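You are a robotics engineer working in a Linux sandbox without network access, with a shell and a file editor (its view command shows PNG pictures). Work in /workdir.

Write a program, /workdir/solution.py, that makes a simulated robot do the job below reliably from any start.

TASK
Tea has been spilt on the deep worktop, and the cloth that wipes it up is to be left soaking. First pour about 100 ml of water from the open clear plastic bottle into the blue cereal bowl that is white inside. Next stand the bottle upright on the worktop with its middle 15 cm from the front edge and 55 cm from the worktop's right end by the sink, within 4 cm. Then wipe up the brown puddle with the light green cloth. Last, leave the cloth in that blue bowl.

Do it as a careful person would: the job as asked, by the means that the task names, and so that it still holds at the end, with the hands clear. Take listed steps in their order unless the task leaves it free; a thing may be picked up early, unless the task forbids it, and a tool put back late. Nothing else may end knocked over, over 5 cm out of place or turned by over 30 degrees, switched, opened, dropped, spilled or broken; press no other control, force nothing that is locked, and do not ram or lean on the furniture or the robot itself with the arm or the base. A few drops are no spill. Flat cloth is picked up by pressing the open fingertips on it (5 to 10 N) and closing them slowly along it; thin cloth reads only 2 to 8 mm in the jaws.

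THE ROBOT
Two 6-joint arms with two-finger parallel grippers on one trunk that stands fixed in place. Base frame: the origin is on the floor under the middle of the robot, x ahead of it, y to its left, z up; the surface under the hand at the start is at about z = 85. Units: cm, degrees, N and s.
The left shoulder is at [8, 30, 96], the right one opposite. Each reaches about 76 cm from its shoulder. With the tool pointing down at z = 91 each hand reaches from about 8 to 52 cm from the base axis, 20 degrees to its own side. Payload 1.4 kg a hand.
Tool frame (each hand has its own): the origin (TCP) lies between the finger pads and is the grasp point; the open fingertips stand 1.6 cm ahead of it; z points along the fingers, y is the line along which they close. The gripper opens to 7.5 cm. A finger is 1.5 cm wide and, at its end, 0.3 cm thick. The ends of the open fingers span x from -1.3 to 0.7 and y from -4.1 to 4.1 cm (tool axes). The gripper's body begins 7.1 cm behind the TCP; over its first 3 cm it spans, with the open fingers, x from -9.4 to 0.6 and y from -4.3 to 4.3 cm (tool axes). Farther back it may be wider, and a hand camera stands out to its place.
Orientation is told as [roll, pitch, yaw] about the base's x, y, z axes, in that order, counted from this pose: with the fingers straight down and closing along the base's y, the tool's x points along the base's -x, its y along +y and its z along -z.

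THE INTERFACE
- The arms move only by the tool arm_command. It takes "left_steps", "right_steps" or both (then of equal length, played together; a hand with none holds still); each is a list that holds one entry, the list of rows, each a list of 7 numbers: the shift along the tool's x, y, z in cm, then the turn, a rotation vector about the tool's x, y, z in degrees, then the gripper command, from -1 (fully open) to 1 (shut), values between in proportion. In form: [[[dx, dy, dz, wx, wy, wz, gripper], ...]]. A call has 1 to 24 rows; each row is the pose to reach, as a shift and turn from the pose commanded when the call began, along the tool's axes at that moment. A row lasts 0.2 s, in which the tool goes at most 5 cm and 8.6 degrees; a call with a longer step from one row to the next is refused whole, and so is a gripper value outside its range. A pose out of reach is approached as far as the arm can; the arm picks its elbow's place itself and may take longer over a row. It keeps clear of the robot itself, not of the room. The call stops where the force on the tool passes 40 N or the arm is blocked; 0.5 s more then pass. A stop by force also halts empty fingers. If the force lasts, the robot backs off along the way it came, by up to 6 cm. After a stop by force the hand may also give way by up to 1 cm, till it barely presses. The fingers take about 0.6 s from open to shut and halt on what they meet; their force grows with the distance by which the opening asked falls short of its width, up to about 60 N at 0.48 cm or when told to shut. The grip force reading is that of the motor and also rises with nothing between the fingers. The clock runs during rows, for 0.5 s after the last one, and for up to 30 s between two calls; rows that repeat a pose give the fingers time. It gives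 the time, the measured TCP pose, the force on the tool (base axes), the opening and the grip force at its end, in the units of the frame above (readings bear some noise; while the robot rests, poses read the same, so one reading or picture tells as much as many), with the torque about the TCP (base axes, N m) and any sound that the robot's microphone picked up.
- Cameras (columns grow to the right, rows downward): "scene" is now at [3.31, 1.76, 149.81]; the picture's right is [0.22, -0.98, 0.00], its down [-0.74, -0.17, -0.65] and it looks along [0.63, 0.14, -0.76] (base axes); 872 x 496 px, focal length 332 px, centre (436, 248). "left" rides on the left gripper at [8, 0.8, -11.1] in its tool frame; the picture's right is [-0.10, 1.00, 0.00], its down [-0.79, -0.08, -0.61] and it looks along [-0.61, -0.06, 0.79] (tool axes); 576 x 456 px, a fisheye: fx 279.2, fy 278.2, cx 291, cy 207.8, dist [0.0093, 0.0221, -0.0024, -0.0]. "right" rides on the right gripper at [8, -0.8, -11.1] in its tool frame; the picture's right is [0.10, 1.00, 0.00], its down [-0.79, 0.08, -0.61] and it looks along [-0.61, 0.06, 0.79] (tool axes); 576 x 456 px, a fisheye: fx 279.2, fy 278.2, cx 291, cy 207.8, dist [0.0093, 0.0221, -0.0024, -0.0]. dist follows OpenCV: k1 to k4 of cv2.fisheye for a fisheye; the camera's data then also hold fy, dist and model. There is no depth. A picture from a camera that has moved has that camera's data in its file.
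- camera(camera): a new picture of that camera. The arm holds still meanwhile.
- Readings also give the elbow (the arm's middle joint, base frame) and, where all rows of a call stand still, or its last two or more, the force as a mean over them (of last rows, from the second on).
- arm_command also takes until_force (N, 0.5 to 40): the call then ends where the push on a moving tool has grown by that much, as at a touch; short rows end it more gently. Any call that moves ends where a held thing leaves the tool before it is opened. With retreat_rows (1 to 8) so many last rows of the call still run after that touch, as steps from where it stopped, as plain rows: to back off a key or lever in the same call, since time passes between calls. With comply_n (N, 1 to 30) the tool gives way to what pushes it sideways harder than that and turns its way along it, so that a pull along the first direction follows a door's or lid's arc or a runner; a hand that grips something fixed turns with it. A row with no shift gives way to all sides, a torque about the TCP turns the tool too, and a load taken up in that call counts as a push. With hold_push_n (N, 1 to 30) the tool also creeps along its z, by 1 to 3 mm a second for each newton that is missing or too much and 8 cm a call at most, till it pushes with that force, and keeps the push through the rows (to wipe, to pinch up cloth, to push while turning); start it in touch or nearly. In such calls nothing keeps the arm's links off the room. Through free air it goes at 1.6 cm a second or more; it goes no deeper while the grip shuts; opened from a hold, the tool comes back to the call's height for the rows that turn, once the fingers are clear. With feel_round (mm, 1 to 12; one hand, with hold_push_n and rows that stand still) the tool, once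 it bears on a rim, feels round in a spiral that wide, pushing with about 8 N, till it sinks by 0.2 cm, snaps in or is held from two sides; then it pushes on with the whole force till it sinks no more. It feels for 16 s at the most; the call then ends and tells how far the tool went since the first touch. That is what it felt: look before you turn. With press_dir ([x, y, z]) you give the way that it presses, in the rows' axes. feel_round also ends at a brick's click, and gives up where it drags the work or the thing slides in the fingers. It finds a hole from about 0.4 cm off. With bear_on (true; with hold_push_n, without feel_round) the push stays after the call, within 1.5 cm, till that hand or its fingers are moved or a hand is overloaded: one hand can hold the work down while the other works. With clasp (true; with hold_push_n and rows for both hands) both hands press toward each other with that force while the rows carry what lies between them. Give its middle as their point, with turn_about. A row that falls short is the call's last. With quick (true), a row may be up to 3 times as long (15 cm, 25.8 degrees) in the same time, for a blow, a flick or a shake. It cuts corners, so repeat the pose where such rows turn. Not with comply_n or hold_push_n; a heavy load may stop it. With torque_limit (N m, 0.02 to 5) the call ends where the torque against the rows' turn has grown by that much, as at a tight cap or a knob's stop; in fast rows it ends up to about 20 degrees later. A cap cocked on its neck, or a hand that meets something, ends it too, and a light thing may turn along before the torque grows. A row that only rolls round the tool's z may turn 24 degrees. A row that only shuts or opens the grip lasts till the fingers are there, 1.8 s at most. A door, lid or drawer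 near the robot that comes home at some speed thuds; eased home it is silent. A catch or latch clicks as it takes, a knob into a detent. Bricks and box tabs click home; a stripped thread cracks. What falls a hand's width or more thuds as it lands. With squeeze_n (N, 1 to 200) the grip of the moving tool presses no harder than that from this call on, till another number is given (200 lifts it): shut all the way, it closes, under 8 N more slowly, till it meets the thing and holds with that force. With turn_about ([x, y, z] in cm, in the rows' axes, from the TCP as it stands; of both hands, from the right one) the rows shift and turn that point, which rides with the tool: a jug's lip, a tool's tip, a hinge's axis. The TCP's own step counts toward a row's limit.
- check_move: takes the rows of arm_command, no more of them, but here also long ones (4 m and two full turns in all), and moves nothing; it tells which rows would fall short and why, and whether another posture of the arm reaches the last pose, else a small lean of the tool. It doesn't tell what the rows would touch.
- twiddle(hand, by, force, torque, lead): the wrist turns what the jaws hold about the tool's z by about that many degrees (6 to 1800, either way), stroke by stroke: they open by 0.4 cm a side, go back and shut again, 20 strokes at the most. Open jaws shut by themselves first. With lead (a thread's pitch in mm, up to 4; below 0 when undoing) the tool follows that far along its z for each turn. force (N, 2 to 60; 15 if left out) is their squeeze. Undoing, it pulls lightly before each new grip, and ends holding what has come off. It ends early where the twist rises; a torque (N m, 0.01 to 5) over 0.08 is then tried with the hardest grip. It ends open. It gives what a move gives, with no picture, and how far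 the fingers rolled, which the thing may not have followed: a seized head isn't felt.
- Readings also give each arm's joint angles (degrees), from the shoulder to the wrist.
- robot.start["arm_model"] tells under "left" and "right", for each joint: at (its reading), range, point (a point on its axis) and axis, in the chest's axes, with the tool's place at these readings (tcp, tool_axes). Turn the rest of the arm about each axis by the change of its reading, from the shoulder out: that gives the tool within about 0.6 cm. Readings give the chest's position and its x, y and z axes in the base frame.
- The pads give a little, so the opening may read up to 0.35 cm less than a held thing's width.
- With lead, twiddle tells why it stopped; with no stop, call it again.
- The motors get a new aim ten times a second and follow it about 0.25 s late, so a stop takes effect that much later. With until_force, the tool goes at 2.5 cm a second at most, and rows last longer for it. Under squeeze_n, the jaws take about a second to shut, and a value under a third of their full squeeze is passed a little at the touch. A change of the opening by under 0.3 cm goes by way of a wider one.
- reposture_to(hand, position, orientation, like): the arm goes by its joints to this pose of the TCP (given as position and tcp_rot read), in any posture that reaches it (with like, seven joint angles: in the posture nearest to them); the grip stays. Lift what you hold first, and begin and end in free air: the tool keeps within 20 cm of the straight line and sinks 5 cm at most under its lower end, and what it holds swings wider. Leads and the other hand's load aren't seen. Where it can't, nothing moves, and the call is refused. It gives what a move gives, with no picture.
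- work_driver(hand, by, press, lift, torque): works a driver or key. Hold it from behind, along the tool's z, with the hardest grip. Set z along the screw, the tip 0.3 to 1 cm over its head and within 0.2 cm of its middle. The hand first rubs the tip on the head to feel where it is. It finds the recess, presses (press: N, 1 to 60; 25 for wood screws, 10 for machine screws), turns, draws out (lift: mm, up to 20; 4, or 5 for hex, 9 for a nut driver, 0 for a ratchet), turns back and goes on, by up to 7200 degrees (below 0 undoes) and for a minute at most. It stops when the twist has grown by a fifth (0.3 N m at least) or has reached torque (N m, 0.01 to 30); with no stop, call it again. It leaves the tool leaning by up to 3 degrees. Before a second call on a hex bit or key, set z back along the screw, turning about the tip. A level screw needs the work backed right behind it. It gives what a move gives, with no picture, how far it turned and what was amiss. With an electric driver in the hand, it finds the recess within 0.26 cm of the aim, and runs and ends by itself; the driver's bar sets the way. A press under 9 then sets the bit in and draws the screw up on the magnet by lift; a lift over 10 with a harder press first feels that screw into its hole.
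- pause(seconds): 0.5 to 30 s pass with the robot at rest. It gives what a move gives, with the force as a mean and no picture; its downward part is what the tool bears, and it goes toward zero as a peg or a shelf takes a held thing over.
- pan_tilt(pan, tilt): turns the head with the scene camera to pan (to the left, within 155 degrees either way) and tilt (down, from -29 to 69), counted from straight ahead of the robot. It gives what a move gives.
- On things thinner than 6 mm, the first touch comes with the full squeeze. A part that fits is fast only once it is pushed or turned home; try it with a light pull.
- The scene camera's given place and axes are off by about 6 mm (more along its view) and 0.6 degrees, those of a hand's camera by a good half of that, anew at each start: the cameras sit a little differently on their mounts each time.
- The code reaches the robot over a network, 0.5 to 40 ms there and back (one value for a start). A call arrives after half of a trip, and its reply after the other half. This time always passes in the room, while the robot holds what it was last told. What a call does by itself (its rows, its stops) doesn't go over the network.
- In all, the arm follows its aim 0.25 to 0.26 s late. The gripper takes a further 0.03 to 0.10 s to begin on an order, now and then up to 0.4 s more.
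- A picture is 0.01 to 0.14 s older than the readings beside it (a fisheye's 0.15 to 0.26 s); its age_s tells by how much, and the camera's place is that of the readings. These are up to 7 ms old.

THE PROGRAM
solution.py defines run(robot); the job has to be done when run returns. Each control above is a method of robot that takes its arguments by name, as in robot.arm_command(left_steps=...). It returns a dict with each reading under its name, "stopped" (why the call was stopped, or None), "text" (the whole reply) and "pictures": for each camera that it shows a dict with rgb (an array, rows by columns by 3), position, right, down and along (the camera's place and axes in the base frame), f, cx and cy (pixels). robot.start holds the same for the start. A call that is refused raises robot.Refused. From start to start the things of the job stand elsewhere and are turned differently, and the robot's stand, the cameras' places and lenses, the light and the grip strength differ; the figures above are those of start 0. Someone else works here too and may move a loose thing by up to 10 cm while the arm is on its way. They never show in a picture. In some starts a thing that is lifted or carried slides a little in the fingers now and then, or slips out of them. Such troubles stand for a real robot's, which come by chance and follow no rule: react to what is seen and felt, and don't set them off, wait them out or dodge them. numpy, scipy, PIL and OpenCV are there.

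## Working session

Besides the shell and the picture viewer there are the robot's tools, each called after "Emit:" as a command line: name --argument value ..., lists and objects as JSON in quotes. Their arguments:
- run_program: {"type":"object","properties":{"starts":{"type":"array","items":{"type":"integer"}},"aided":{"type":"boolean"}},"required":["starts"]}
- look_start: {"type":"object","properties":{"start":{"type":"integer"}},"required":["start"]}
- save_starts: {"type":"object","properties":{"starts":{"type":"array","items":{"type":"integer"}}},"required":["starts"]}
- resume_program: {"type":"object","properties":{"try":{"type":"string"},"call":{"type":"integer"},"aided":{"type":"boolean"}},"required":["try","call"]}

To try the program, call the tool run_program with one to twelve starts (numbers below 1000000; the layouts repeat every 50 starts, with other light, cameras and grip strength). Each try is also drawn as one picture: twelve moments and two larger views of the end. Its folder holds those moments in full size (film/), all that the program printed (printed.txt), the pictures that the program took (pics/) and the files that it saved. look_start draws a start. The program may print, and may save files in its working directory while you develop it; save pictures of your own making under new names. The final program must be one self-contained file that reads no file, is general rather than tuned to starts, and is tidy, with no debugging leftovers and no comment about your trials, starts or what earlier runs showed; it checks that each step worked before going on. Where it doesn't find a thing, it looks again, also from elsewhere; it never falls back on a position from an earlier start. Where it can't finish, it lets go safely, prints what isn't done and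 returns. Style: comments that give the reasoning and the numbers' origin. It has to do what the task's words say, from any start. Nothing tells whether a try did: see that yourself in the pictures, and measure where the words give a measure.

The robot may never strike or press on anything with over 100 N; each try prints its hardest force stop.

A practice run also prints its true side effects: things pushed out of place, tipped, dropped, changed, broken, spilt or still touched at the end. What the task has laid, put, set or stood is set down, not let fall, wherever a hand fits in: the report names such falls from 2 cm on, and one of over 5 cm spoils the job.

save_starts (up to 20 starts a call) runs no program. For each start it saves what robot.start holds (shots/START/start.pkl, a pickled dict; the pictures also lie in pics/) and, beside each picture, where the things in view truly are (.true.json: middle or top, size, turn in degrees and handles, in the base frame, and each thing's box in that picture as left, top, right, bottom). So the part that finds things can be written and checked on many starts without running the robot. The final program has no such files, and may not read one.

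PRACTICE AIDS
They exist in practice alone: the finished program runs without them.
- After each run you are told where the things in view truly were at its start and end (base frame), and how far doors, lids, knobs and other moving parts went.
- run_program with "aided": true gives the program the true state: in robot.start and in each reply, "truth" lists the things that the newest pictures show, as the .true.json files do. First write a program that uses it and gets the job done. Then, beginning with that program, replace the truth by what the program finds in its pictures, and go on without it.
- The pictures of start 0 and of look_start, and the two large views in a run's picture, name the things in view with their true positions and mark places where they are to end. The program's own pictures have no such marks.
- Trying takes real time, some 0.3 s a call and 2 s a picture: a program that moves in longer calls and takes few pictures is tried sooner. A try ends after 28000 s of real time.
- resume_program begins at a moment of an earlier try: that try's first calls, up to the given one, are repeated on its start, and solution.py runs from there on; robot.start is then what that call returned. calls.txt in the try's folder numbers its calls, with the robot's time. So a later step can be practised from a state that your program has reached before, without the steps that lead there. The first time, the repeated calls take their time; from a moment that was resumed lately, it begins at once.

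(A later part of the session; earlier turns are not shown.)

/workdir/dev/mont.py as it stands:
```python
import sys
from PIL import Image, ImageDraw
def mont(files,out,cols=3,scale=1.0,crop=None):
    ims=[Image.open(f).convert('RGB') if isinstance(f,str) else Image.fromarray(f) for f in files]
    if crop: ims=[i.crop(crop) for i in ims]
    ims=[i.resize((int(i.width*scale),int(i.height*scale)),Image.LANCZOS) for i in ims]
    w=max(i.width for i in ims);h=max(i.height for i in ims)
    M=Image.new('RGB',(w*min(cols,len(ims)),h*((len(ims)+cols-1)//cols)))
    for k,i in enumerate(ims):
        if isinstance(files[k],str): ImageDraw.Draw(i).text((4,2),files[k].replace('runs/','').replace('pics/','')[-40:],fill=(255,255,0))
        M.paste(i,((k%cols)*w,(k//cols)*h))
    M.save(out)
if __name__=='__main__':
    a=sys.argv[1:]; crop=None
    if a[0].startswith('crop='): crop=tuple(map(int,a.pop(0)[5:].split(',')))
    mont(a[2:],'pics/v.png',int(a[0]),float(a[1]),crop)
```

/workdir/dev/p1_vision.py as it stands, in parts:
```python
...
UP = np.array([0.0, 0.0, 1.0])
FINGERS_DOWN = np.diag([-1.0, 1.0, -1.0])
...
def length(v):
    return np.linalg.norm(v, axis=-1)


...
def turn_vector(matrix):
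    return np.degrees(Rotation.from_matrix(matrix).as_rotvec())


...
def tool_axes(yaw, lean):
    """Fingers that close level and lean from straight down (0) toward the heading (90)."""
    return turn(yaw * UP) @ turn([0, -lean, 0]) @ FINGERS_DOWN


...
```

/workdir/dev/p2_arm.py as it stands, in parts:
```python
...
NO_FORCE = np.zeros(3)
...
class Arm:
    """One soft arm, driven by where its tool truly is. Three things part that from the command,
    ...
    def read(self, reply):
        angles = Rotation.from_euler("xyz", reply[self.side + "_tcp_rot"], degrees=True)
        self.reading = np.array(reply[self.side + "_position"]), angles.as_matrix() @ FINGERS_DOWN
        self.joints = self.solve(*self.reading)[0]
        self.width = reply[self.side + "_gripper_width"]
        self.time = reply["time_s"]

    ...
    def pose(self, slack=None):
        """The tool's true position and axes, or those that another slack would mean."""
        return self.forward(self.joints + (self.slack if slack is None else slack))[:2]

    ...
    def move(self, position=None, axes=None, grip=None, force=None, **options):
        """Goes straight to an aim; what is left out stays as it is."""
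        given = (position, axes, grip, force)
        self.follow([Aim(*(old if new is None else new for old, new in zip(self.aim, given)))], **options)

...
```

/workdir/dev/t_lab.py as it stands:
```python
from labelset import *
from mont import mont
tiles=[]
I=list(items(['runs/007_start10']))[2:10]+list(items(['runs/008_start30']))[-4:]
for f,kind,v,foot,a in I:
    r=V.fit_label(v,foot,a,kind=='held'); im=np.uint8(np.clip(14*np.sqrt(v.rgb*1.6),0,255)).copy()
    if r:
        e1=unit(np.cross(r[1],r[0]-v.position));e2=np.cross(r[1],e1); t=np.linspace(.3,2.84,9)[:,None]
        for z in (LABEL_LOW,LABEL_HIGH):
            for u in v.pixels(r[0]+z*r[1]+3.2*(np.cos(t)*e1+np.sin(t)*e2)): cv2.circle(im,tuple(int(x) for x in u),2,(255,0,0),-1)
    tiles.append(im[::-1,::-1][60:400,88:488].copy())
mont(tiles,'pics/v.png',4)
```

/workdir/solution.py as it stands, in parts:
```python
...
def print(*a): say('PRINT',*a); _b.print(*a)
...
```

View /workdir/pics/v.png

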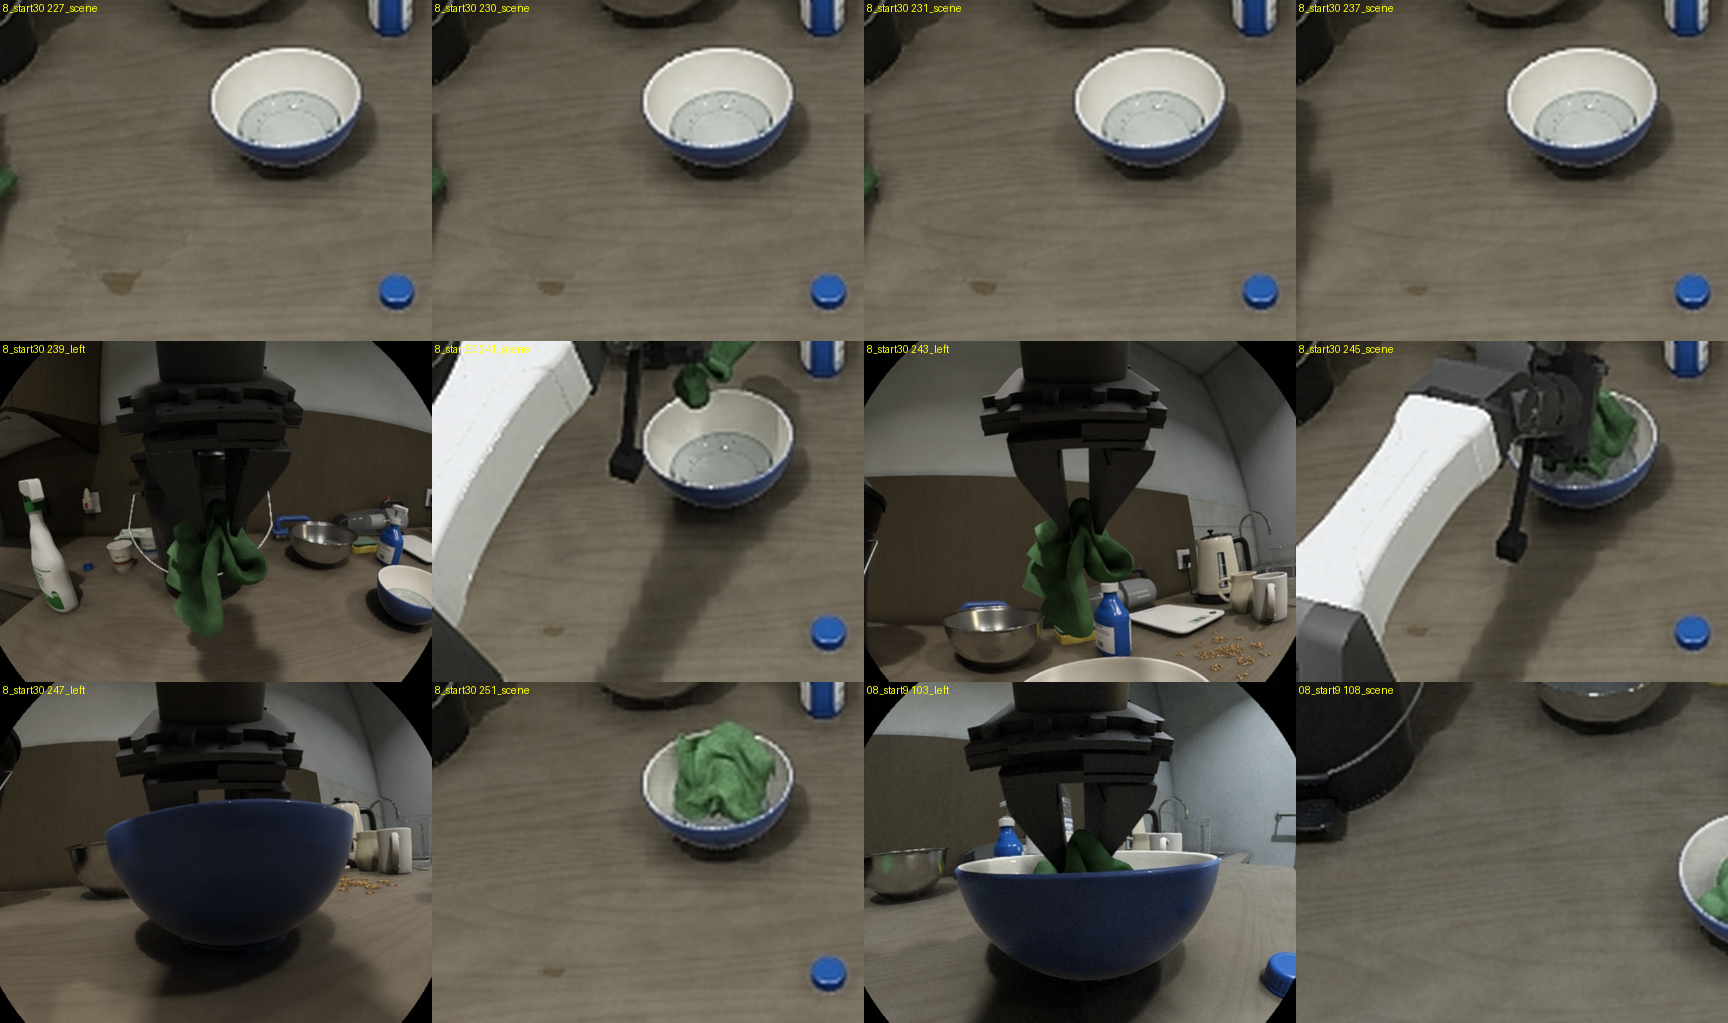

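```bash
cd /workdir && sed -i "s/mont(tiles,'pics\/v.png',4)/mont(tiles,'pics\/v.png',4,0.85)/" dev/t_lab.py && python3 dev/t_lab.py
```

```text
(no output)
```

View /workdir/pics/v.png

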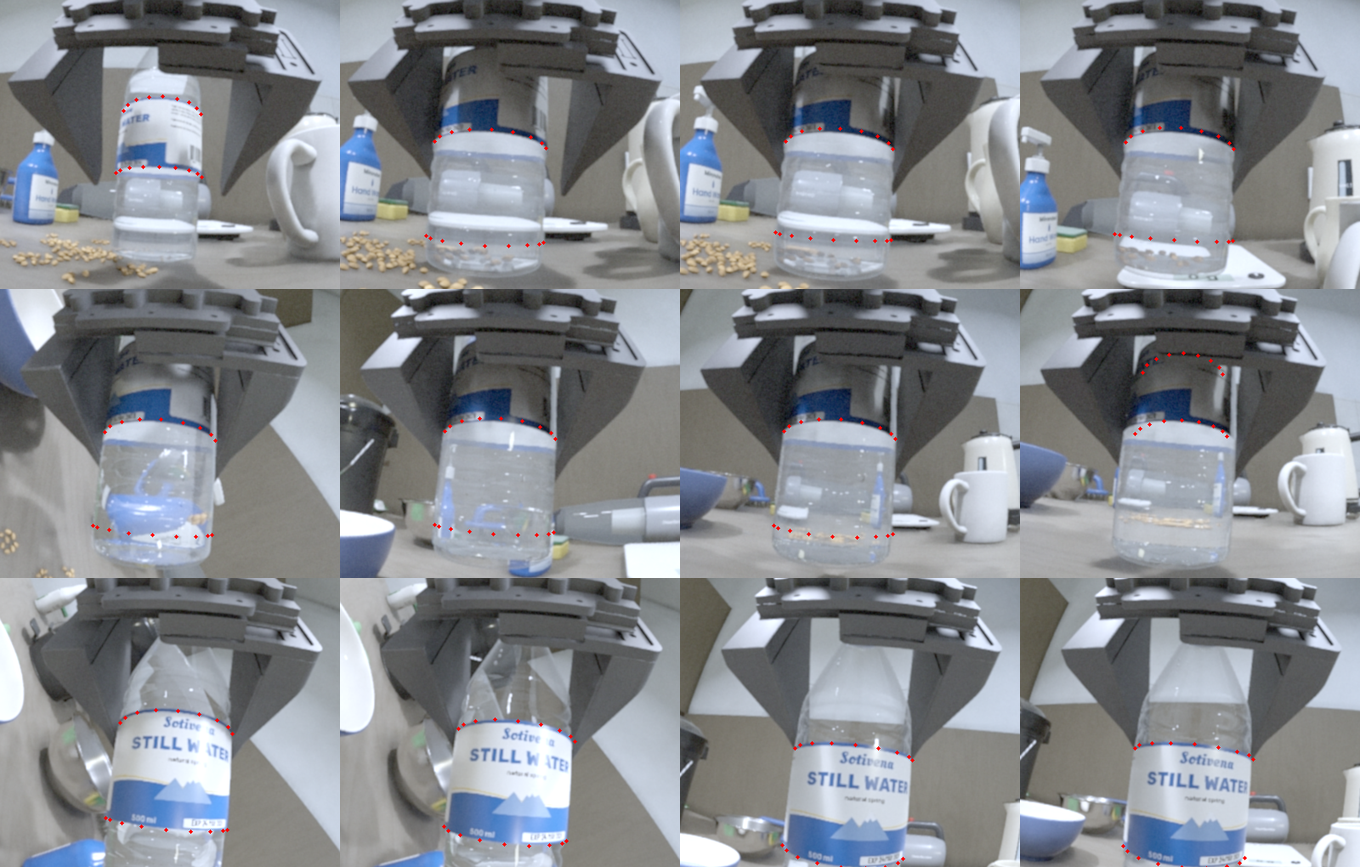

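```bash
cd /workdir && cat dev/p1_vision.py dev/p2_arm.py > solution.py && cat >> solution.py <<'E'
np.set_printoptions(precision=2,suppress=True)
def run(robot):
    a=Arm(robot,'left')
    def show(t): p,R=a.pose(); print(t,a.time,p,'err',p-a.aim.position,turn_vector(R@a.aim.axes.T),'off',round(float(length(a.command.position-p)),1))
    def rep():
        c=a.command
        try:
            r=robot.reposture_to(hand='left',position=c.position.tolist(),orientation=Rotation.from_matrix(c.axes@FINGERS_DOWN).as_euler('xyz',degrees=True).tolist(),like=np.insert(a.joints,2,0).tolist())
            a.read(r); print('  ',r['stopped'],r['text'][:60].replace('\n','|'))
        except robot.Refused as e: print('refused',e)
    a.move(np.array([52,32,94.]),tool_axes(2,30)); show('free'); rep(); show('rep')
    a.move(np.array([52,32,86.7]),force=-5*UP,step=1); show('press')
    try:
        for f in (8,9,10,11,12,13): a.move(force=-f*UP,rows=4); show(f)
    except Setback as e: print(e); show('stop')
    rep(); show('rep')
    a.move(np.array([34,40,98.]),tool_axes(20,15),force=NO_FORCE); show('away')
    a.move(np.array([52,32,94.]),tool_axes(2,30)); show('back')
E
```

```text
(no output)
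```

Emit:
run_program --starts '[3]' --aided true

```text
start 3: the program ran to its end; ended at 19 s after 12 calls; force stops 0; side effects: none; picture: runs/009_start3/film.png
truly, at the start (base frame, cm): water bottle middle [65.2, -34.5, 95.6], turned -49.0 degrees; cereal bowl middle [67.8, -9.4, 88.4], turned -7.0 degrees; deep worktop top [80.0, -6.0, 85.0], turned -90.0 degrees; light green cloth middle [72.8, 9.9, 86.2], its own corners [[76.5, 17.6, 85.4], [80.4, 11.4, 85.3], [76.4, 14.2, 86.7], [78.8, 16.0, 85.3]], 31% lying open; lid middle [48.0, -15.0, 85.6], turned -90.0 degrees; top left drawer middle [63.1, 44.0, 68.3], slid to 0.0 (shut 0.0, open 42.0); mug middle [72.5, -47.5, 89.7], turned 110.0 degrees; top right drawer middle [63.1, -8.0, 68.3], slid to 0.0 (shut 0.0, open 42.0); bin handle middle [78.6, 33.0, 94.6], turned to -0.0 degrees (shut 0.0, open 147.0); bin pedal middle [80.3, 33.0, 87.1], turned to -0.0 degrees (shut 0.0, open 7.0)
truly, at the end (base frame, cm): water bottle middle [65.2, -34.5, 95.6], turned -49.0 degrees; cereal bowl middle [67.8, -9.4, 88.4], turned -7.0 degrees; deep worktop top [80.0, -6.0, 85.0], turned -90.0 degrees; light green cloth middle [72.8, 9.9, 86.2], its own corners [[76.5, 17.6, 85.4], [80.4, 11.4, 85.3], [76.4, 14.2, 86.7], [78.8, 16.0, 85.3]], 31% lying open; lid middle [48.0, -15.0, 85.6], turned -90.0 degrees; bin handle middle [78.6, 33.0, 94.6], turned to -0.0 degrees (shut 0.0, open 147.0); bin pedal middle [80.3, 33.0, 87.1], turned to -0.0 degrees (shut 0.0, open 7.0); top left drawer middle [63.1, 44.0, 68.3], slid to 0.0 (shut 0.0, open 42.0); bin liner middle [85.9, 32.8, 102.0]; pedal bin middle [88.5, 33.0, 98.6], turned -90.0 degrees; mug middle [72.5, -47.5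, 89.7], turned 110.0 degrees; spray bottle middle [73.5, 63.5, 98.5], turned -110.0 degrees; top right drawer middle [63.1, -8.0, 68.3], slid to 0.0 (shut 0.0, open 42.0); pedal bin lid middle [86.8, 33.0, 114.7], turned to -0.0 degrees (shut 0.0, open 76.0); spray bottle trigger middle [74.8, 66.9, 107.5], turned to -0.0 degrees (shut 0.0, open 20.0)
truly, parts that move: top left drawer slides from 0 (shut) to 420 (open) mm: 0 at the start, 0 to 0 on the way, 0 at the end; top right drawer slides from 0 (shut) to 420 (open) mm: 0 at the start, 0 to 0 on the way, 0 at the end; bin handle turns from 0 (shut) to 147 (open) degrees: -0 at the start, -0 to -0 on the way, -0 at the end; bin pedal turns from 0 (shut) to 7 (open) degrees: -0 at the start, -0 to -0 on the way, -0 at the end; pedal bin lid turns from 0 (shut) to 76 (open) degrees: -0 at the start, -0 to -0 on the way, -0 at the end; spray bottle trigger turns from 0 (shut) to 20 (open) degrees: -0 at the start, -0 to -0 on the way, -0 at the end; middle left drawer slides from 0 (shut) to 420 (open) mm: 0 at the start, 0 to 0 on the way, 0 at the end
free 1.6 [51.63 31.76 93.31] err [-0.37 -0.24 -0.69] [-0.05  1.4  -0.2 ] off 0.8
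   None time_s: 2.3|left_position: [51.8, 31.78, 93.51]|left_tcp_rot
rep 2.3 [51.8  31.78 93.51] err [-0.2  -0.22 -0.49] [-0.03  1.   -0.2 ] off 0.6
press 5.0 [50.71 31.8  87.11] err [-1.29 -0.2   0.41] [0.08 2.7  0.1 ] off 2.6
8 6.3 [50.68 31.79 87.  ] err [-1.32 -0.21  0.3 ] [0.17 2.81 0.04] off 4.0
9 7.7 [50.67 31.79 86.97] err [-1.33 -0.21  0.27] [0.17 2.81 0.04] off 4.4
10 9.0 [50.66 31.79 86.95] err [-1.34 -0.21  0.25] [ 0.08  2.9  -0.  ] off 4.9
11 10.3 [50.64 31.81 86.95] err [-1.36 -0.19  0.25] [0.17 2.81 0.04] off 5.4
12 11.6 [50.63 31.83 86.92] err [-1.37 -0.17  0.22] [0.17 2.81 0.04] off 5.9
13 12.9 [50.62 31.82 86.9 ] err [-1.38 -0.18  0.2 ] [0.17 2.81 0.04] off 6.4
   None time_s: 13.6|left_position: [50.62, 31.82, 86.9]|left_tcp_ro
rep 13.6 [50.62 31.82 86.9 ] err [-1.38 -0.18  0.2 ] [0.17 2.81 0.04] off 6.4
away 17.2 [33.93 39.85 97.45] err [-0.07 -0.15 -0.55] [-0.09  0.82 -0.25] off 0.6
back 19.1 [51.76 32.17 94.04] err [-0.24  0.17  0.04] [-0.09 -0.01  0.55] off 0.3
```

```bash
cd /workdir && ls dev runs && cat dev/build.sh && cat dev/p1_vision.py
```

```text
dev:
base0.py
base1.py
bowls.py
build.sh
cam.py
kin.py
labelset.py
mock.py
mock_extra.py
mont.py
o.sh
p1_vision.py
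p2_arm.py
p3_job.py
show.py
summ.py
t2.py
t_all.py
t_avg.py
t_block.py
t_edge.py
t_fing.py
t_lab.py
t_reach.py
t_scene.py
t_water.py
t_water2.py
t_water3.py
tail.py
vis1.py
vol.py

runs:
003_start3
004_start0
005_start0
006_start0
006_start3
007_start0
007_start10
007_start12
007_start26
007_start3
007_start30
007_start37
007_start8
008_start0
008_start3
008_start30
008_start9
009_start3
#!/bin/sh
# build.sh [parts]  : with parts -> debug build
cd /workdir; cat dev/p1_vision.py dev/p2_arm.py dev/p3_job.py > solution.py
if [ -n "$1" ]; then cat dev/tail.py >> solution.py; echo "PARTS='$1'" >> solution.py; fi
python3 -c "import ast;ast.parse(open('solution.py').read())"
"""Pours 100 ml of water into the blue bowl, stands the bottle on its place, wipes up the tea
and leaves the cloth soaking in the bowl.

The head camera finds the things and judges each result. The right hand works the bottle and the
left hand the cloth; each first learns from its own camera how far it truly is from its readings.
Units are cm, degrees, N, s and ml; places are in the base frame.
"""
from collections import namedtuple

import cv2
import numpy as np
from scipy.optimize import least_squares
from scipy.spatial.transform import Rotation

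# From the task.
TOP = 85.0
DOSE = 100.0
FROM_FRONT, FROM_END = 15.0, 55.0

# The bottle as measured, heights from its foot: a white label with a blue band at its lower edge
# and a blue line at its upper edge, and a blue ring on the neck. It holds about 420 ml.
BOTTLE_R = 3.2
LABEL_LOW, LABEL_HIGH = 6.0, 11.1
RING_Z, RING_R = 19.8, 1.5
BOTTLE_WEIGHT = 4.3

# The bowl as measured: its rim and its flat floor, from which the wall rises at 45 degrees.
RIM_R, RIM_Z = 7.5, 6.8
FLOOR_R, FLOOR_Z = 3.6, 0.95

# Half the thickness of the folded cloth.
CLOTH_Z = 1.3

UP = np.array([0.0, 0.0, 1.0])
FINGERS_DOWN = np.diag([-1.0, 1.0, -1.0])


class Setback(Exception):
    """A step did not work. The hand lets go safely and the step begins again."""


# ---------------------------------------------------------------------------------------------
# Geometry
# ---------------------------------------------------------------------------------------------

def length(v):
    return np.linalg.norm(v, axis=-1)


def unit(v):
    return v / np.linalg.norm(v, axis=-1, keepdims=True)


def turn(vector):
    """The matrix of a rotation vector given in degrees."""
    return cv2.Rodrigues(np.radians(np.asarray(vector, float)))[0]


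def turn_vector(matrix):
    return np.degrees(Rotation.from_matrix(matrix).as_rotvec())


def heading(yaw):
    return turn(yaw * UP)[:, 0]


def tool_axes(yaw, lean):
    """Fingers that close level and lean from straight down (0) toward the heading (90)."""
    return turn(yaw * UP) @ turn([0, -lean, 0]) @ FINGERS_DOWN


def mesh(*axes):
    return np.stack(np.meshgrid(*axes, indexing="ij"), -1).reshape(-1, len(axes))


def above(place, height=0.0):
    """The points that lie so high over these places of the worktop."""
    place = np.asarray(place, float)
    return np.stack(np.broadcast_arrays(place[..., 0], place[..., 1], TOP + height), -1)


def circles(centre, radius, height, angles):
    """Points on level circles, one row for each centre, radius or height given."""
    spokes = np.column_stack([np.cos(angles), np.sin(angles)])
    places = np.asarray(centre)[..., None, :2] + np.asarray(radius)[..., None, None] * spokes
    return above(places, np.asarray(height)[..., None])


def search(score, guess, spread, samples=200, rounds=7):
    """Maximises a score of many rows at once by sampling ever closer round the best tenth."""
    rng = np.random.default_rng(0)
    best = mean = np.array(guess, float)
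    cov = np.diag(np.square(spread))
    for _ in range(rounds):
        rows = rng.multivariate_normal(mean, cov, samples)
        rows[0] = best
        values = score(rows)
        elite = rows[np.argsort(-values)[:samples // 10]]
        best, mean, cov = elite[0], elite.mean(0), 0.9 * np.cov(elite.T) + 0.15 * cov
    return best, values.max()


# ---------------------------------------------------------------------------------------------
# Pictures
# ---------------------------------------------------------------------------------------------

class View:
    """A picture with its camera. Colours are taken relative to the worktop's own, which removes
    the cast of lamp and camera, and as logarithms, so that exposure drops out of differences."""

    def __init__(self, picture, cast=None):
        self.position = np.array(picture["position"], float)
        axes = np.column_stack([picture["right"], picture["down"], picture["along"]])
        self.axes = Rotation.from_matrix(axes).as_matrix()
        self.focal = np.array([picture["f"], picture.get("fy", picture["f"])])
        self.centre = np.array([picture["cx"], picture["cy"]]) - 0.5
        self.dist = picture.get("dist")
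        self.rgb = cv2.GaussianBlur(np.asarray(picture["rgb"], np.float32), (0, 0), 0.6)
        self.cast = self.worktop_colour() if cast is None else cast
        self.rgb /= self.cast
        self.red, green, blue = cv2.split(np.log(self.rgb + 10))
        self.light = np.minimum(np.minimum(self.red, green), blue)
        # The tint is about -0.5 for tea, 0 for the worktop, 0.27 for white and over 0.6 for blue.
        self.tint = blue - self.red
        self.blue = np.clip((self.tint - 0.3) / 0.7, 0, 1)
        self.green = green - np.maximum(self.red, blue)

    def worktop_colour(self):
        """Most of the strip just ahead of the resting hands is bare; the dark parts are fingers."""
        strip = above(mesh(np.arange(42, 58), np.arange(-50, 50)))
        colours = self.sample(self.rgb, strip[self.shows(strip)])
        colours = colours[colours[:, 1] > 0.6 * np.median(colours[:, 1])]
        return np.median(colours / colours[:, 1:2], 0)

    def remount(self, mount):
        """Turns (first three numbers) and shifts (last three) the camera along its own axes."""
        self.position = self.position + self.axes @ mount[3:]
        self.axes = self.axes @ turn(mount[:3])
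        return self

    def pixels(self, points):
        v = (points - self.position) @ self.axes
        if self.dist is None:
            return self.centre + self.focal * v[..., :2] / np.maximum(v[..., 2:], 1e-3)
        off_axis = length(v[..., :2]) + 1e-9
        angle = np.arctan2(off_axis, v[..., 2])
        bent = angle * np.polyval([*self.dist[::-1], 1], angle ** 2)
        return self.centre + self.focal * v[..., :2] * (bent / off_axis)[..., None]

    def shows(self, points):
        pixels = self.pixels(points)
        return ((pixels >= 0) & (pixels < self.rgb.shape[1::-1])).all(-1)

    def sample(self, image, points):
        pixels = self.pixels(points).astype(np.float32)
        values = cv2.remap(image, pixels.reshape(-1, pixels.shape[-2], 2), None, cv2.INTER_LINEAR,
                           borderMode=cv2.BORDER_REPLICATE)
        return values.reshape(pixels.shape[:-1] + image.shape[2:])

    def rays(self, pixels):
        """For the head camera, whose lens does not distort."""
        flat = (np.reshape(pixels, (-1, 2)) - self.centre) / self.focal
        return unit(np.column_stack([flat, np.ones(len(flat))]) @ self.axes.T)


def hits(origin, rays, height):
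    return origin + rays * (TOP + height - origin[2]) / rays[:, 2:]


def head_mount(views):
    """How the head camera truly sits: the mount for which features seen at several pans and
    tilts fall on the same places. They are taken to be 3 cm high, as most things here are low."""
    sift = cv2.SIFT_create(1500, contrastThreshold=0.02)
    greys = [np.clip(16 * np.sqrt(v.rgb[..., 1]), 0, 255).astype(np.uint8) for v in views]
    features = [(v, *sift.detectAndCompute(grey, None)) for v, grey in zip(views, greys)]
    pairs = []
    for i, (a, keys_a, marks_a) in enumerate(features):
        for b, keys_b, marks_b in features[:i]:
            matches = [m for m, second in cv2.BFMatcher().knnMatch(marks_a, marks_b, k=2)
                       if m.distance < 0.8 * second.distance]
            rays_a = a.rays([keys_a[m.queryIdx].pt for m in matches])
            rays_b = b.rays([keys_b[m.trainIdx].pt for m in matches])
            points = hits(a.position, rays_a, 3)
            good = ((length(unit(points - b.position) - rays_b) < 0.04) & (rays_a[:, 2] < 0)
                    & (points[:, 0] > 42) & (points[:, 0] < 120))
            pairs.append((a, b, rays_a[good] @ a.axes, rays_b[good] @ b.axes))

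    def misfit(mount):
        turned, parts = turn(mount[:3]), [0.1 * mount[:3], 0.15 * mount[3:]]
        for a, b, own_a, own_b in pairs:
            points = hits(a.position + a.axes @ mount[3:], own_a @ (a.axes @ turned).T, 3)
            seen = unit(points - b.position - b.axes @ mount[3:])
            parts.append(np.degrees(seen - own_b @ (b.axes @ turned).T).ravel())
        return np.concatenate(parts)

    return least_squares(misfit, np.zeros(6), loss="cauchy", f_scale=0.1).x


def hand_mount(view, tcp, axes):
    """How a hand camera truly sits: the shift that puts the open fingers' edges on their dark
    outline. Each edge is given by its two ends and its outward direction, in tool axes."""
    edges = [((0.5, 4.15, 1.2), (0.5, 4.6, -1.2), (0, 1, 0)),
             ((0.5, 4.7, -1.5), (0.5, 6.2, -5), (0, 1, 0.4)),
             ((-1, 3.75, 1), (-3.2, 3.75, -2), (0, -1, 0)),
             ((0.5, 3.85, 1.45), (0.5, 4.05, 1.45), (0, 0, 1.5))]
    points = np.vstack([np.linspace(a, b, 10) * [1, k, 1] for a, b, _ in edges for k in (-1, 1)])
    out = np.vstack([np.tile(n, (10, 1)) * [1, k, 1] for _, _, n in edges for k in (-1, 1)])

    def contrast(shifts, step):
        outer, inner = (view.sample(view.red, tcp + (points + d * out - shifts[:, None]) @ axes.T)
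                        for d in (step, -step))
        return np.tanh(3 * (outer - inner)).mean(1)

    shift, _ = search(lambda rows: contrast(rows, 0.2), np.zeros(3), [0.35] * 3, 300, 4)
    shift, _ = search(lambda rows: contrast(rows, 0.05), shift, [0.15] * 3, 200, 6)
    return np.r_[0, 0, 0, view.axes.T @ axes @ shift]


def find_bottle_place(view):
    """The bottle's place, measured from the worktop's front edge and right end. Each is a line
    with bare worktop on one side and something darker on the other."""
    level = np.median(view.sample(view.light, above(mesh(np.arange(42, 58), np.arange(-70, 0)))))

    def edge(line, inward):
        def at(image, d):
            return view.sample(image, line + d * inward)
        step = np.clip((at(view.light, 0.6) - at(view.light, -0.6)) / 0.4, 0, 1.5)
        for d in (0.8, 2, 5):
            step *= (abs(at(view.light, d) - level) < 0.3) & (abs(at(view.tint, d)) < 0.12)
        return (step * view.shows(line)).mean(-1)

    fronts = mesh(np.arange(20, 55, 0.25), np.arange(-10, 10.1, 0.5))
    along = np.arange(-75.0, 10)[:, None]
    scores = [edge(above([x, 0]) + along * heading(yaw + 90), heading(yaw)) for x, yaw in fronts]
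    x, yaw = fronts[np.argmax(scores)]
    back, left = heading(yaw), heading(yaw + 90)
    # Only the front 17 cm of the end stand free: behind that the sink's worktop joins on.
    corners = above([x, 0]) + np.arange(-110, -62, 0.25)[:, None] * left
    ends = edge(corners[:, None] + np.arange(4, 15, 0.5)[:, None] * back, left)
    if max(scores) < 0.3 or ends.max() < 0.5:
        return None
    corner = np.median(corners[ends > 0.9 * ends.max()], 0)
    return (corner + FROM_FRONT * back + FROM_END * left)[:2]


def find_bowl(view):
    """The bowl's middle: a circle of the rim's size that is white within and darker without."""
    angles = np.linspace(0, 2 * np.pi, 72, endpoint=False)

    def light(centres, radius, every=1):
        return view.sample(view.light, circles(centres, radius, RIM_Z, angles[::every]))

    places = mesh(np.arange(30.0, 90), np.arange(-40.0, 35))
    inside = np.minimum(light(places, RIM_R - 1.1, 3), light(places, RIM_R - 3.6, 3) + 0.2)
    scores = np.clip((inside - light(places, RIM_R + 0.9, 3)) / 0.5, -1, 1).mean(1)
    if scores.max() < 0.7:
        return None
    fit, _ = search(lambda c: np.tanh(light(c, c[:, 2] - 0.25) - light(c, c[:, 2] + 0.25)).mean(1),
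                    [*places[scores.argmax()], RIM_R], [0.4, 0.4, 0.1], 100, 8)
    return fit[:2]


def water_in(view, bowl):
    """The water in the bowl, from how far up the wall its edge stands; 0 if none shows. Water
    is darker and bluer than the dry wall, a shadow darker and browner. The near wall is hidden."""
    away = bowl - view.position[:2]
    angles = np.arctan2(away[1], away[0]) + np.radians(np.linspace(-100, 100, 60))
    depths = np.arange(0.3, 3, 0.02)

    def inward_step(image, d):
        inner, outer = (view.sample(image, circles(bowl, FLOOR_R + h, FLOOR_Z + h, angles))
                        for h in (depths - d, depths + d))
        return inner - outer

    scores = (np.tanh(-inward_step(view.red, 0.2) / 0.2).mean(1)
              * np.clip(inward_step(view.tint, 0.5).mean(1) / 0.025, 0, 1))
    if scores.max() < 0.25:
        return 0.0
    depth = depths[scores.argmax()]
    return np.pi / 3 * ((FLOOR_R + depth) ** 3 - FLOOR_R ** 3)


def bottle_surface(view, feet, axes):
    """A function that samples a picture on many supposed bottles at once, by height and by the
    way round from the side facing the camera (0) to the outline (-1, 1)."""
    toward = view.position - feet
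    toward -= axes * (toward * axes).sum(-1, keepdims=True)
    to_outline = np.arccos(np.minimum(BOTTLE_R / length(toward), 1))[:, None]
    front = unit(toward)
    side = np.cross(axes, front)

    def sample(image, height, way_round, radius=BOTTLE_R):
        height, way_round, radius = map(np.ravel, np.broadcast_arrays(height, way_round, radius))
        angle = (to_outline * way_round)[..., None]
        spokes = np.cos(angle) * front[:, None] + np.sin(angle) * side[:, None]
        return view.sample(image, feet[:, None] + height[:, None] * axes[:, None]
                           + radius[:, None] * spokes)

    return sample


def bottle_likeness(view, places):
    """0 to 1 for a bottle standing at each place: it needs ring, label, band and grey body."""
    on = bottle_surface(view, above(places), np.tile(UP, (len(places), 1)))
    arc, low = np.linspace(-0.7, 0.7, 7), [[1.5], [3], [4.5]]

    def share(step, full):
        return np.clip(step / full, -0.3, 1).mean(1)

    def grey(*where):
        return np.clip(1.5 - abs(on(view.tint, *where) - 0.27) / 0.14, 0, 1).mean(1)

    ring = share(np.minimum(on(view.tint, RING_Z, 1.6 * arc, RING_R), 1)
                 - np.maximum(on(view.tint, RING_Z - 0.5, 1.6 * arc, RING_R + 0.8), 0.27), 0.3)
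    label = share(np.maximum(on(view.light, 10.2, arc), on(view.light, 8.6, arc))
                  - np.maximum(on(view.light, 4.5, arc), on(view.light, 16.5, 0.6 * arc)), 0.4)
    band = share(on(view.tint, LABEL_LOW + 0.3, arc)
                 - np.maximum(on(view.tint, LABEL_LOW - 1, arc), 0.2), 0.2)
    body = grey(low + [[12.5], [15.5]], arc) - 0.5 * grey(low, [-1, 1], BOTTLE_R + 1)
    return np.prod(np.clip([ring, label, band, body], 0, 1), 0) ** 0.25


def find_bottle(view):
    """The standing bottle's middle. Every blue spot in the picture is tried as its neck ring."""
    spots = hits(view.position, view.rays(np.argwhere(view.blue > 0.25)[:, ::-1]), RING_Z)[:, :2]
    spots = spots[(abs(spots - [60, -15]) < [35, 50]).all(1)]
    if not len(spots):
        return None
    spots = np.unique(np.round(spots / 1.5), axis=0) * 1.5
    around = np.arange(-2, 2.1, 0.5)
    places = np.unique((spots[:, None] + mesh(around, around)).reshape(-1, 2), axis=0)
    place, score = search(lambda rows: bottle_likeness(view, rows),
                          places[bottle_likeness(view, places).argmax()], [0.3, 0.3], 60, 4)
    return place if score > 0.36 else None


def label_match(view, feet, axes, step):
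    """How well the label's band, top line and two sides show as edges, probed a step apart."""
    on = bottle_surface(view, feet, axes)
    arc, heights = np.linspace(-0.8, 0.8, 11), np.linspace(LABEL_LOW + 0.3, LABEL_HIGH - 0.3, 9)

    def differs(here, there):
        return np.tanh(1.5 * length(np.log((on(view.rgb, *here) + 10) / (on(view.rgb, *there) + 10))))

    band, below = LABEL_LOW + min(step, 0.22), LABEL_LOW - step
    low = np.tanh(3 * (np.maximum(on(view.tint, band, arc), 0.3) - np.maximum(on(view.tint, below, arc), 0.3)))
    line, paper = LABEL_HIGH - 0.08, LABEL_HIGH - 0.17 - step
    darkest = np.min([on(view.red, line + d * step, arc) for d in (-0.4, 0, 0.4)], 0)
    high = (np.tanh(3 * (on(view.red, paper, arc) - darkest))
            * np.clip(0.6 + 4 * (on(view.tint, line, arc) - on(view.tint, paper - 0.2, arc)), 0.3, 1))
    sides = sum(differs((heights, k, BOTTLE_R - step), (heights, k, BOTTLE_R + step)) for k in (-1, 1))
    return (low.mean(1) + high.mean(1) + sides.mean(1) / 2) / 3


def fit_label(view, foot, axis, held=False):
    """The bottle's foot and axis in a hand camera's view, within 4 cm of those expected. A held
    bottle can slide that far along its axis, but hardly in any other way."""
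    middle = (LABEL_LOW + LABEL_HIGH) / 2
    sight = foot + middle * axis - view.position
    side = unit(np.cross(axis, sight))
    ahead = np.cross(side, axis)

    def poses(rows):
        """A row holds the shifts sideways, up and along the sight, and the two leans."""
        axes = unit(axis + rows[:, 3:4] * side + rows[:, 4:5] * ahead)
        sights = (sight + rows[:, :1] * side + rows[:, 1:2] * axis) * (1 + rows[:, 2:3] / length(sight))
        return view.position + sights - middle * axes, axes

    def fine_match(rows):
        step = max(1.5 * length(sight) / view.focal[0], 0.1)
        return label_match(view, *poses(rows), step) - length(rows[:, 3:]) ** 2

    wide, deep = (0.4, 1.5) if held else (3.2, 2.4)
    coarse = mesh(np.arange(-wide, wide + 0.1, 0.4), np.arange(-4.6, 4.7, 0.2), np.linspace(-deep, deep, 5),
                  [-0.04, 0.04], [-0.1, 0, 0.1] if held else [0])
    guesses = coarse[np.argsort(-label_match(view, *poses(coarse), 0.27))[:3]]
    best, score = max((search(fine_match, guess, [0.2, 0.1, 0.5, 0.03, 0.03], 200, 8) for guess in guesses),
                      key=lambda fit: fit[1])
    feet, axes = poses(best[None])
    V_SC[:]=[score,best]
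    return (feet[0], axes[0]) if score > 0.5 else None


V_SC=[0]
# The part of the worktop that the left hand works on, in cells about as large as a pixel.
CELL = 0.25
GROUND = np.stack(np.meshgrid(np.arange(25, 95, CELL), np.arange(-40, 50, CELL), indexing="ij"), -1)


def largest_patch(mask, least_area):
    """The places of the cells in the mask's largest patch; None if that is too small."""
    count, labels, stats, _ = cv2.connectedComponentsWithStats(mask.astype(np.uint8))
    areas = stats[1:, cv2.CC_STAT_AREA] * CELL ** 2
    return GROUND[labels == areas.argmax() + 1] if count > 1 and areas.max() > least_area else None


def find_cloth(view, height=CLOTH_Z):
    """The places that the cloth covers. Even bunched it is larger than the green of the sponge."""
    ground = above(GROUND, height)
    return largest_patch((view.sample(view.green, ground) > 0.12) & view.shows(ground), 35)


def find_puddle(view):
    """The places that the puddle covers. Crumbs have its colour, but are under 1 cm across."""
    ground = above(GROUND)
    brown = (view.sample(view.tint, ground) < -0.25) & view.shows(ground)
    return largest_patch(cv2.morphologyEx(np.uint8(brown), cv2.MORPH_OPEN, np.ones((5, 5))), 15)
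```

```bash
cd /workdir && cat dev/p2_arm.py
```

```text
# ---------------------------------------------------------------------------------------------
# Arms
# ---------------------------------------------------------------------------------------------

# Where the tool truly is to be, the gripper command, and the force that the tool is to exert.
Aim = namedtuple("Aim", "position axes grip force")
OPEN, SHUT = -1.0, 1.0
NO_FORCE = np.zeros(3)


def between(a, b, count):
    """Evenly spaced aims from a (left out) to b."""
    swing = turn_vector(a.axes.T @ b.axes)
    return [Aim(a.position + k * (b.position - a.position), a.axes @ turn(k * swing),
                a.grip + k * (b.grip - a.grip), a.force + k * (b.force - a.force))
            for k in np.linspace(0, 1, int(np.ceil(count)) + 1)[1:]]


class Arm:
    """One soft arm, driven by where its tool truly is. Three things part that from the command,
    and each is kept as a set of joint angles: the slack between motors and links, which a camera
    shows; the trim by which the motors rest off their aim; and the give under a known force."""

    # Of the seven joints that are read, the third is fixed.
    JOINTS = [0, 1, 3, 4, 5, 6]
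    # N cm per radian, from how far each joint gives under a known weight.
    STIFFNESS = np.array([8000, 8000, 8000, 1000, 1000, 1000])
    # The usual size of the slack. Most of the stated 2 to 6 degrees lie in the wrist's pitch.
    SLACK = np.array([0.4, 0.4, 0.5, 4.0, 1.5, 2.0])

    def __init__(self, robot, side):
        self.robot, self.side = robot, side
        model, chest = robot.start["arm_model"][side], np.array(robot.start["chest position"])
        self.zero = np.array(model["at"])[self.JOINTS]
        self.limits = np.array(model["range"], float)[self.JOINTS] + [1, -1]
        self.limits[2, 0] = 10  # A straight elbow could flip over.
        self.pivots = np.array(model["point"])[self.JOINTS] + chest
        self.hinges = unit(np.array(model["axis"])[self.JOINTS])
        self.zero_position = np.array(model["tcp"]) + chest
        self.zero_axes = Rotation.from_matrix(np.transpose(model["tool_axes"])).as_matrix()
        self.joints, self.slack, self.trim = self.zero, np.zeros(6), np.zeros(6)
        self.read(robot.start)
        self.aim = self.command = Aim(*self.reading, OPEN, NO_FORCE)
        view = View(robot.start["pictures"][side])
        self.cast, self.mount = view.cast, hand_mount(view, *self.reading)

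    def read(self, reply):
        angles = Rotation.from_euler("xyz", reply[self.side + "_tcp_rot"], degrees=True)
        self.reading = np.array(reply[self.side + "_position"]), angles.as_matrix() @ FINGERS_DOWN
        self.joints = self.solve(*self.reading)[0]
        self.width = reply[self.side + "_gripper_width"]
        self.time = reply["time_s"]

    def forward(self, joints):
        """The tool's position and axes, and their Jacobian, in which a radian counts as 20 cm."""
        axes, shift, pivots, hinges = np.eye(3), np.zeros(3), [], []
        for pivot, hinge, angle in zip(self.pivots, self.hinges, joints - self.zero):
            pivots.append(axes @ pivot + shift)
            hinges.append(axes @ hinge)
            axes = axes @ turn(angle * hinge)
            shift = pivots[-1] - axes @ pivot
        position, hinges = axes @ self.zero_position + shift, np.array(hinges)
        jacobian = np.vstack([np.cross(hinges, position - pivots).T, 20 * hinges.T])
        return position, axes @ self.zero_axes, jacobian

    def solve(self, position, axes):
        """The joints that come nearest to a pose, by damped least squares, and how far they miss."""
        joints = self.joints
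        for _ in range(30):
            at, facing, jacobian = self.forward(joints)
            miss = np.r_[position - at, 20 * np.radians(turn_vector(axes @ facing.T))]
            if length(miss) < 0.01:
                break
            step = np.degrees(jacobian.T @ np.linalg.solve(jacobian @ jacobian.T + np.eye(6), miss))
            joints = np.clip(joints + step * min(1, 20 / abs(step).max()), *self.limits.T)
        return joints, length(miss)

    def reaches(self, position, axes):
        """With 2 degrees to spare in each motor and 10 in the elbow, for trim and give."""
        joints, miss = self.solve(position, axes)
        spare = np.minimum(joints - self.slack - self.limits[:, 0], self.limits[:, 1] - joints + self.slack)
        return miss < 0.05 and (spare > [2, 2, 10, 2, 2, 2]).all()

    def bearing(self, place):
        return np.degrees(np.arctan2(place[1] - self.pivots[0, 1], place[0] - self.pivots[0, 0]))

    def least_lean(self, position, least=0):
        """The farther the place, the flatter the hand must lie to get there."""
        yaw = self.bearing(position)
        return next((lean for lean in range(least, 86, 2) if self.reaches(position, tool_axes(yaw, lean))), 86)

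    def pose(self, slack=None):
        """The tool's true position and axes, or those that another slack would mean."""
        return self.forward(self.joints + (self.slack if slack is None else slack))[:2]

    def set_slack(self, slack):
        position, axes, _ = self.forward(self.solve(*self.aim[:2])[0] - self.slack + slack)
        self.aim, self.slack = self.aim._replace(position=position, axes=axes), slack

    def look(self):
        """The hand camera's view from its true place. Its pictures are late, so the arm rests first."""
        self.pause()
        view = View(self.robot.camera(camera=self.side)["pictures"][self.side], self.cast)
        position, axes = self.pose()
        correction = axes @ self.reading[1].T
        view.position = position + correction @ (view.position - self.reading[0])
        view.axes = correction @ view.axes
        return view.remount(self.mount)

    def pause(self, seconds=0.5):
        self.read(self.robot.pause(seconds=seconds))

    def move(self, position=None, axes=None, grip=None, force=None, **options):
        """Goes straight to an aim; what is left out stays as it is."""
        given = (position, axes, grip, force)
        self.follow([Aim(*(old if new is None else new for old, new in zip(self.aim, given)))], **options)

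    def follow(self, waypoints, step=3.0, swing=6.0, rows=1, **options):
        """Goes through the aims, by at most step cm, swing degrees and 2 N in a row."""
        aims = [self.aim]
        for b in waypoints:
            a = aims[-1]
            count = max(length(b.position - a.position) / step, length(turn_vector(a.axes.T @ b.axes)) / swing)
            aims += between(a, b, max(rows, count + length(b.force - a.force) / 2))
        plan = [(self.aim, self.command)]
        for aim in aims[1:]:
            joints = self.solve(aim.position, aim.axes)[0]
            give = np.degrees(self.forward(joints)[2][:3].T @ aim.force / self.STIFFNESS)
            motors = np.clip(joints - self.slack + self.trim + give, *self.limits.T)
            a, b = plan[-1][1], Aim(*self.forward(motors)[:2], aim.grip, aim.force)
            # A row over 5 cm or 8.6 degrees would be refused.
            count = max(1, length(b.position - a.position) / 4.8, length(turn_vector(a.axes.T @ b.axes)) / 8.3)
            plan += [(aim, command) for command in between(a, b, count)]
        for first in range(1, len(plan), 24):
            self.send(plan[first:first + 24], options)

    def send(self, plan, options):
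        origin, back = self.command.position, self.command.axes.T
        rows = [np.r_[back @ (c.position - origin), turn_vector(back @ c.axes), np.clip(c.grip, -1, 1)].tolist()
                for _, c in plan]
        reply = self.robot.arm_command(**{self.side + "_steps": [rows]}, **options)
        self.read(reply)
        self.aim, self.command = plan[-1]
        if reply["stopped"]:
            # The robot now holds the pose that it has measured.
            self.command = Aim(*self.reading, *self.aim[2:])
            self.aim = Aim(*self.pose(), *self.aim[2:])
            raise Setback(reply["stopped"])

    def settle(self, tolerance=0.4):
        """Adds what the motors fall short by to their trim, till the tool is where it should be."""
        for _ in range(2):
            if length(self.pose()[0] - self.aim.position) > tolerance:
                short = self.solve(*self.aim[:2])[0] - self.slack - self.joints
                self.trim = np.clip(self.trim + short, -5, 5)
                self.move(rows=2)


def bowl_clearance(bowl, position, axes, opening=7.5):
    """The gap between the bowl and the hand's tips, fingers, knuckles and camera."""
    half = opening / 2
    corners = np.array([[0.5, half + 0.4, 1.6], [0.5, half + 1.0, -1.5], [0.5, half + 2.5, -5],
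                        [0.5, half + 3.3, -7], [0.6, 4.3, -7], [0.6, 4.3, -10],
                        [5, 2.5, -10], [10, 2.5, -10], [10, 2.5, -14]])
    points = position + np.vstack([corners, corners * [1, -1, 1]]) @ axes.T
    heights = points[:, 2] - TOP
    wall = np.interp(heights, [0, 3, RIM_Z], [4.5, 6.3, RIM_R])
    return np.hypot(np.maximum(length(points[:, :2] - bowl) - wall, 0), np.maximum(heights - RIM_Z, 0)).min()
```

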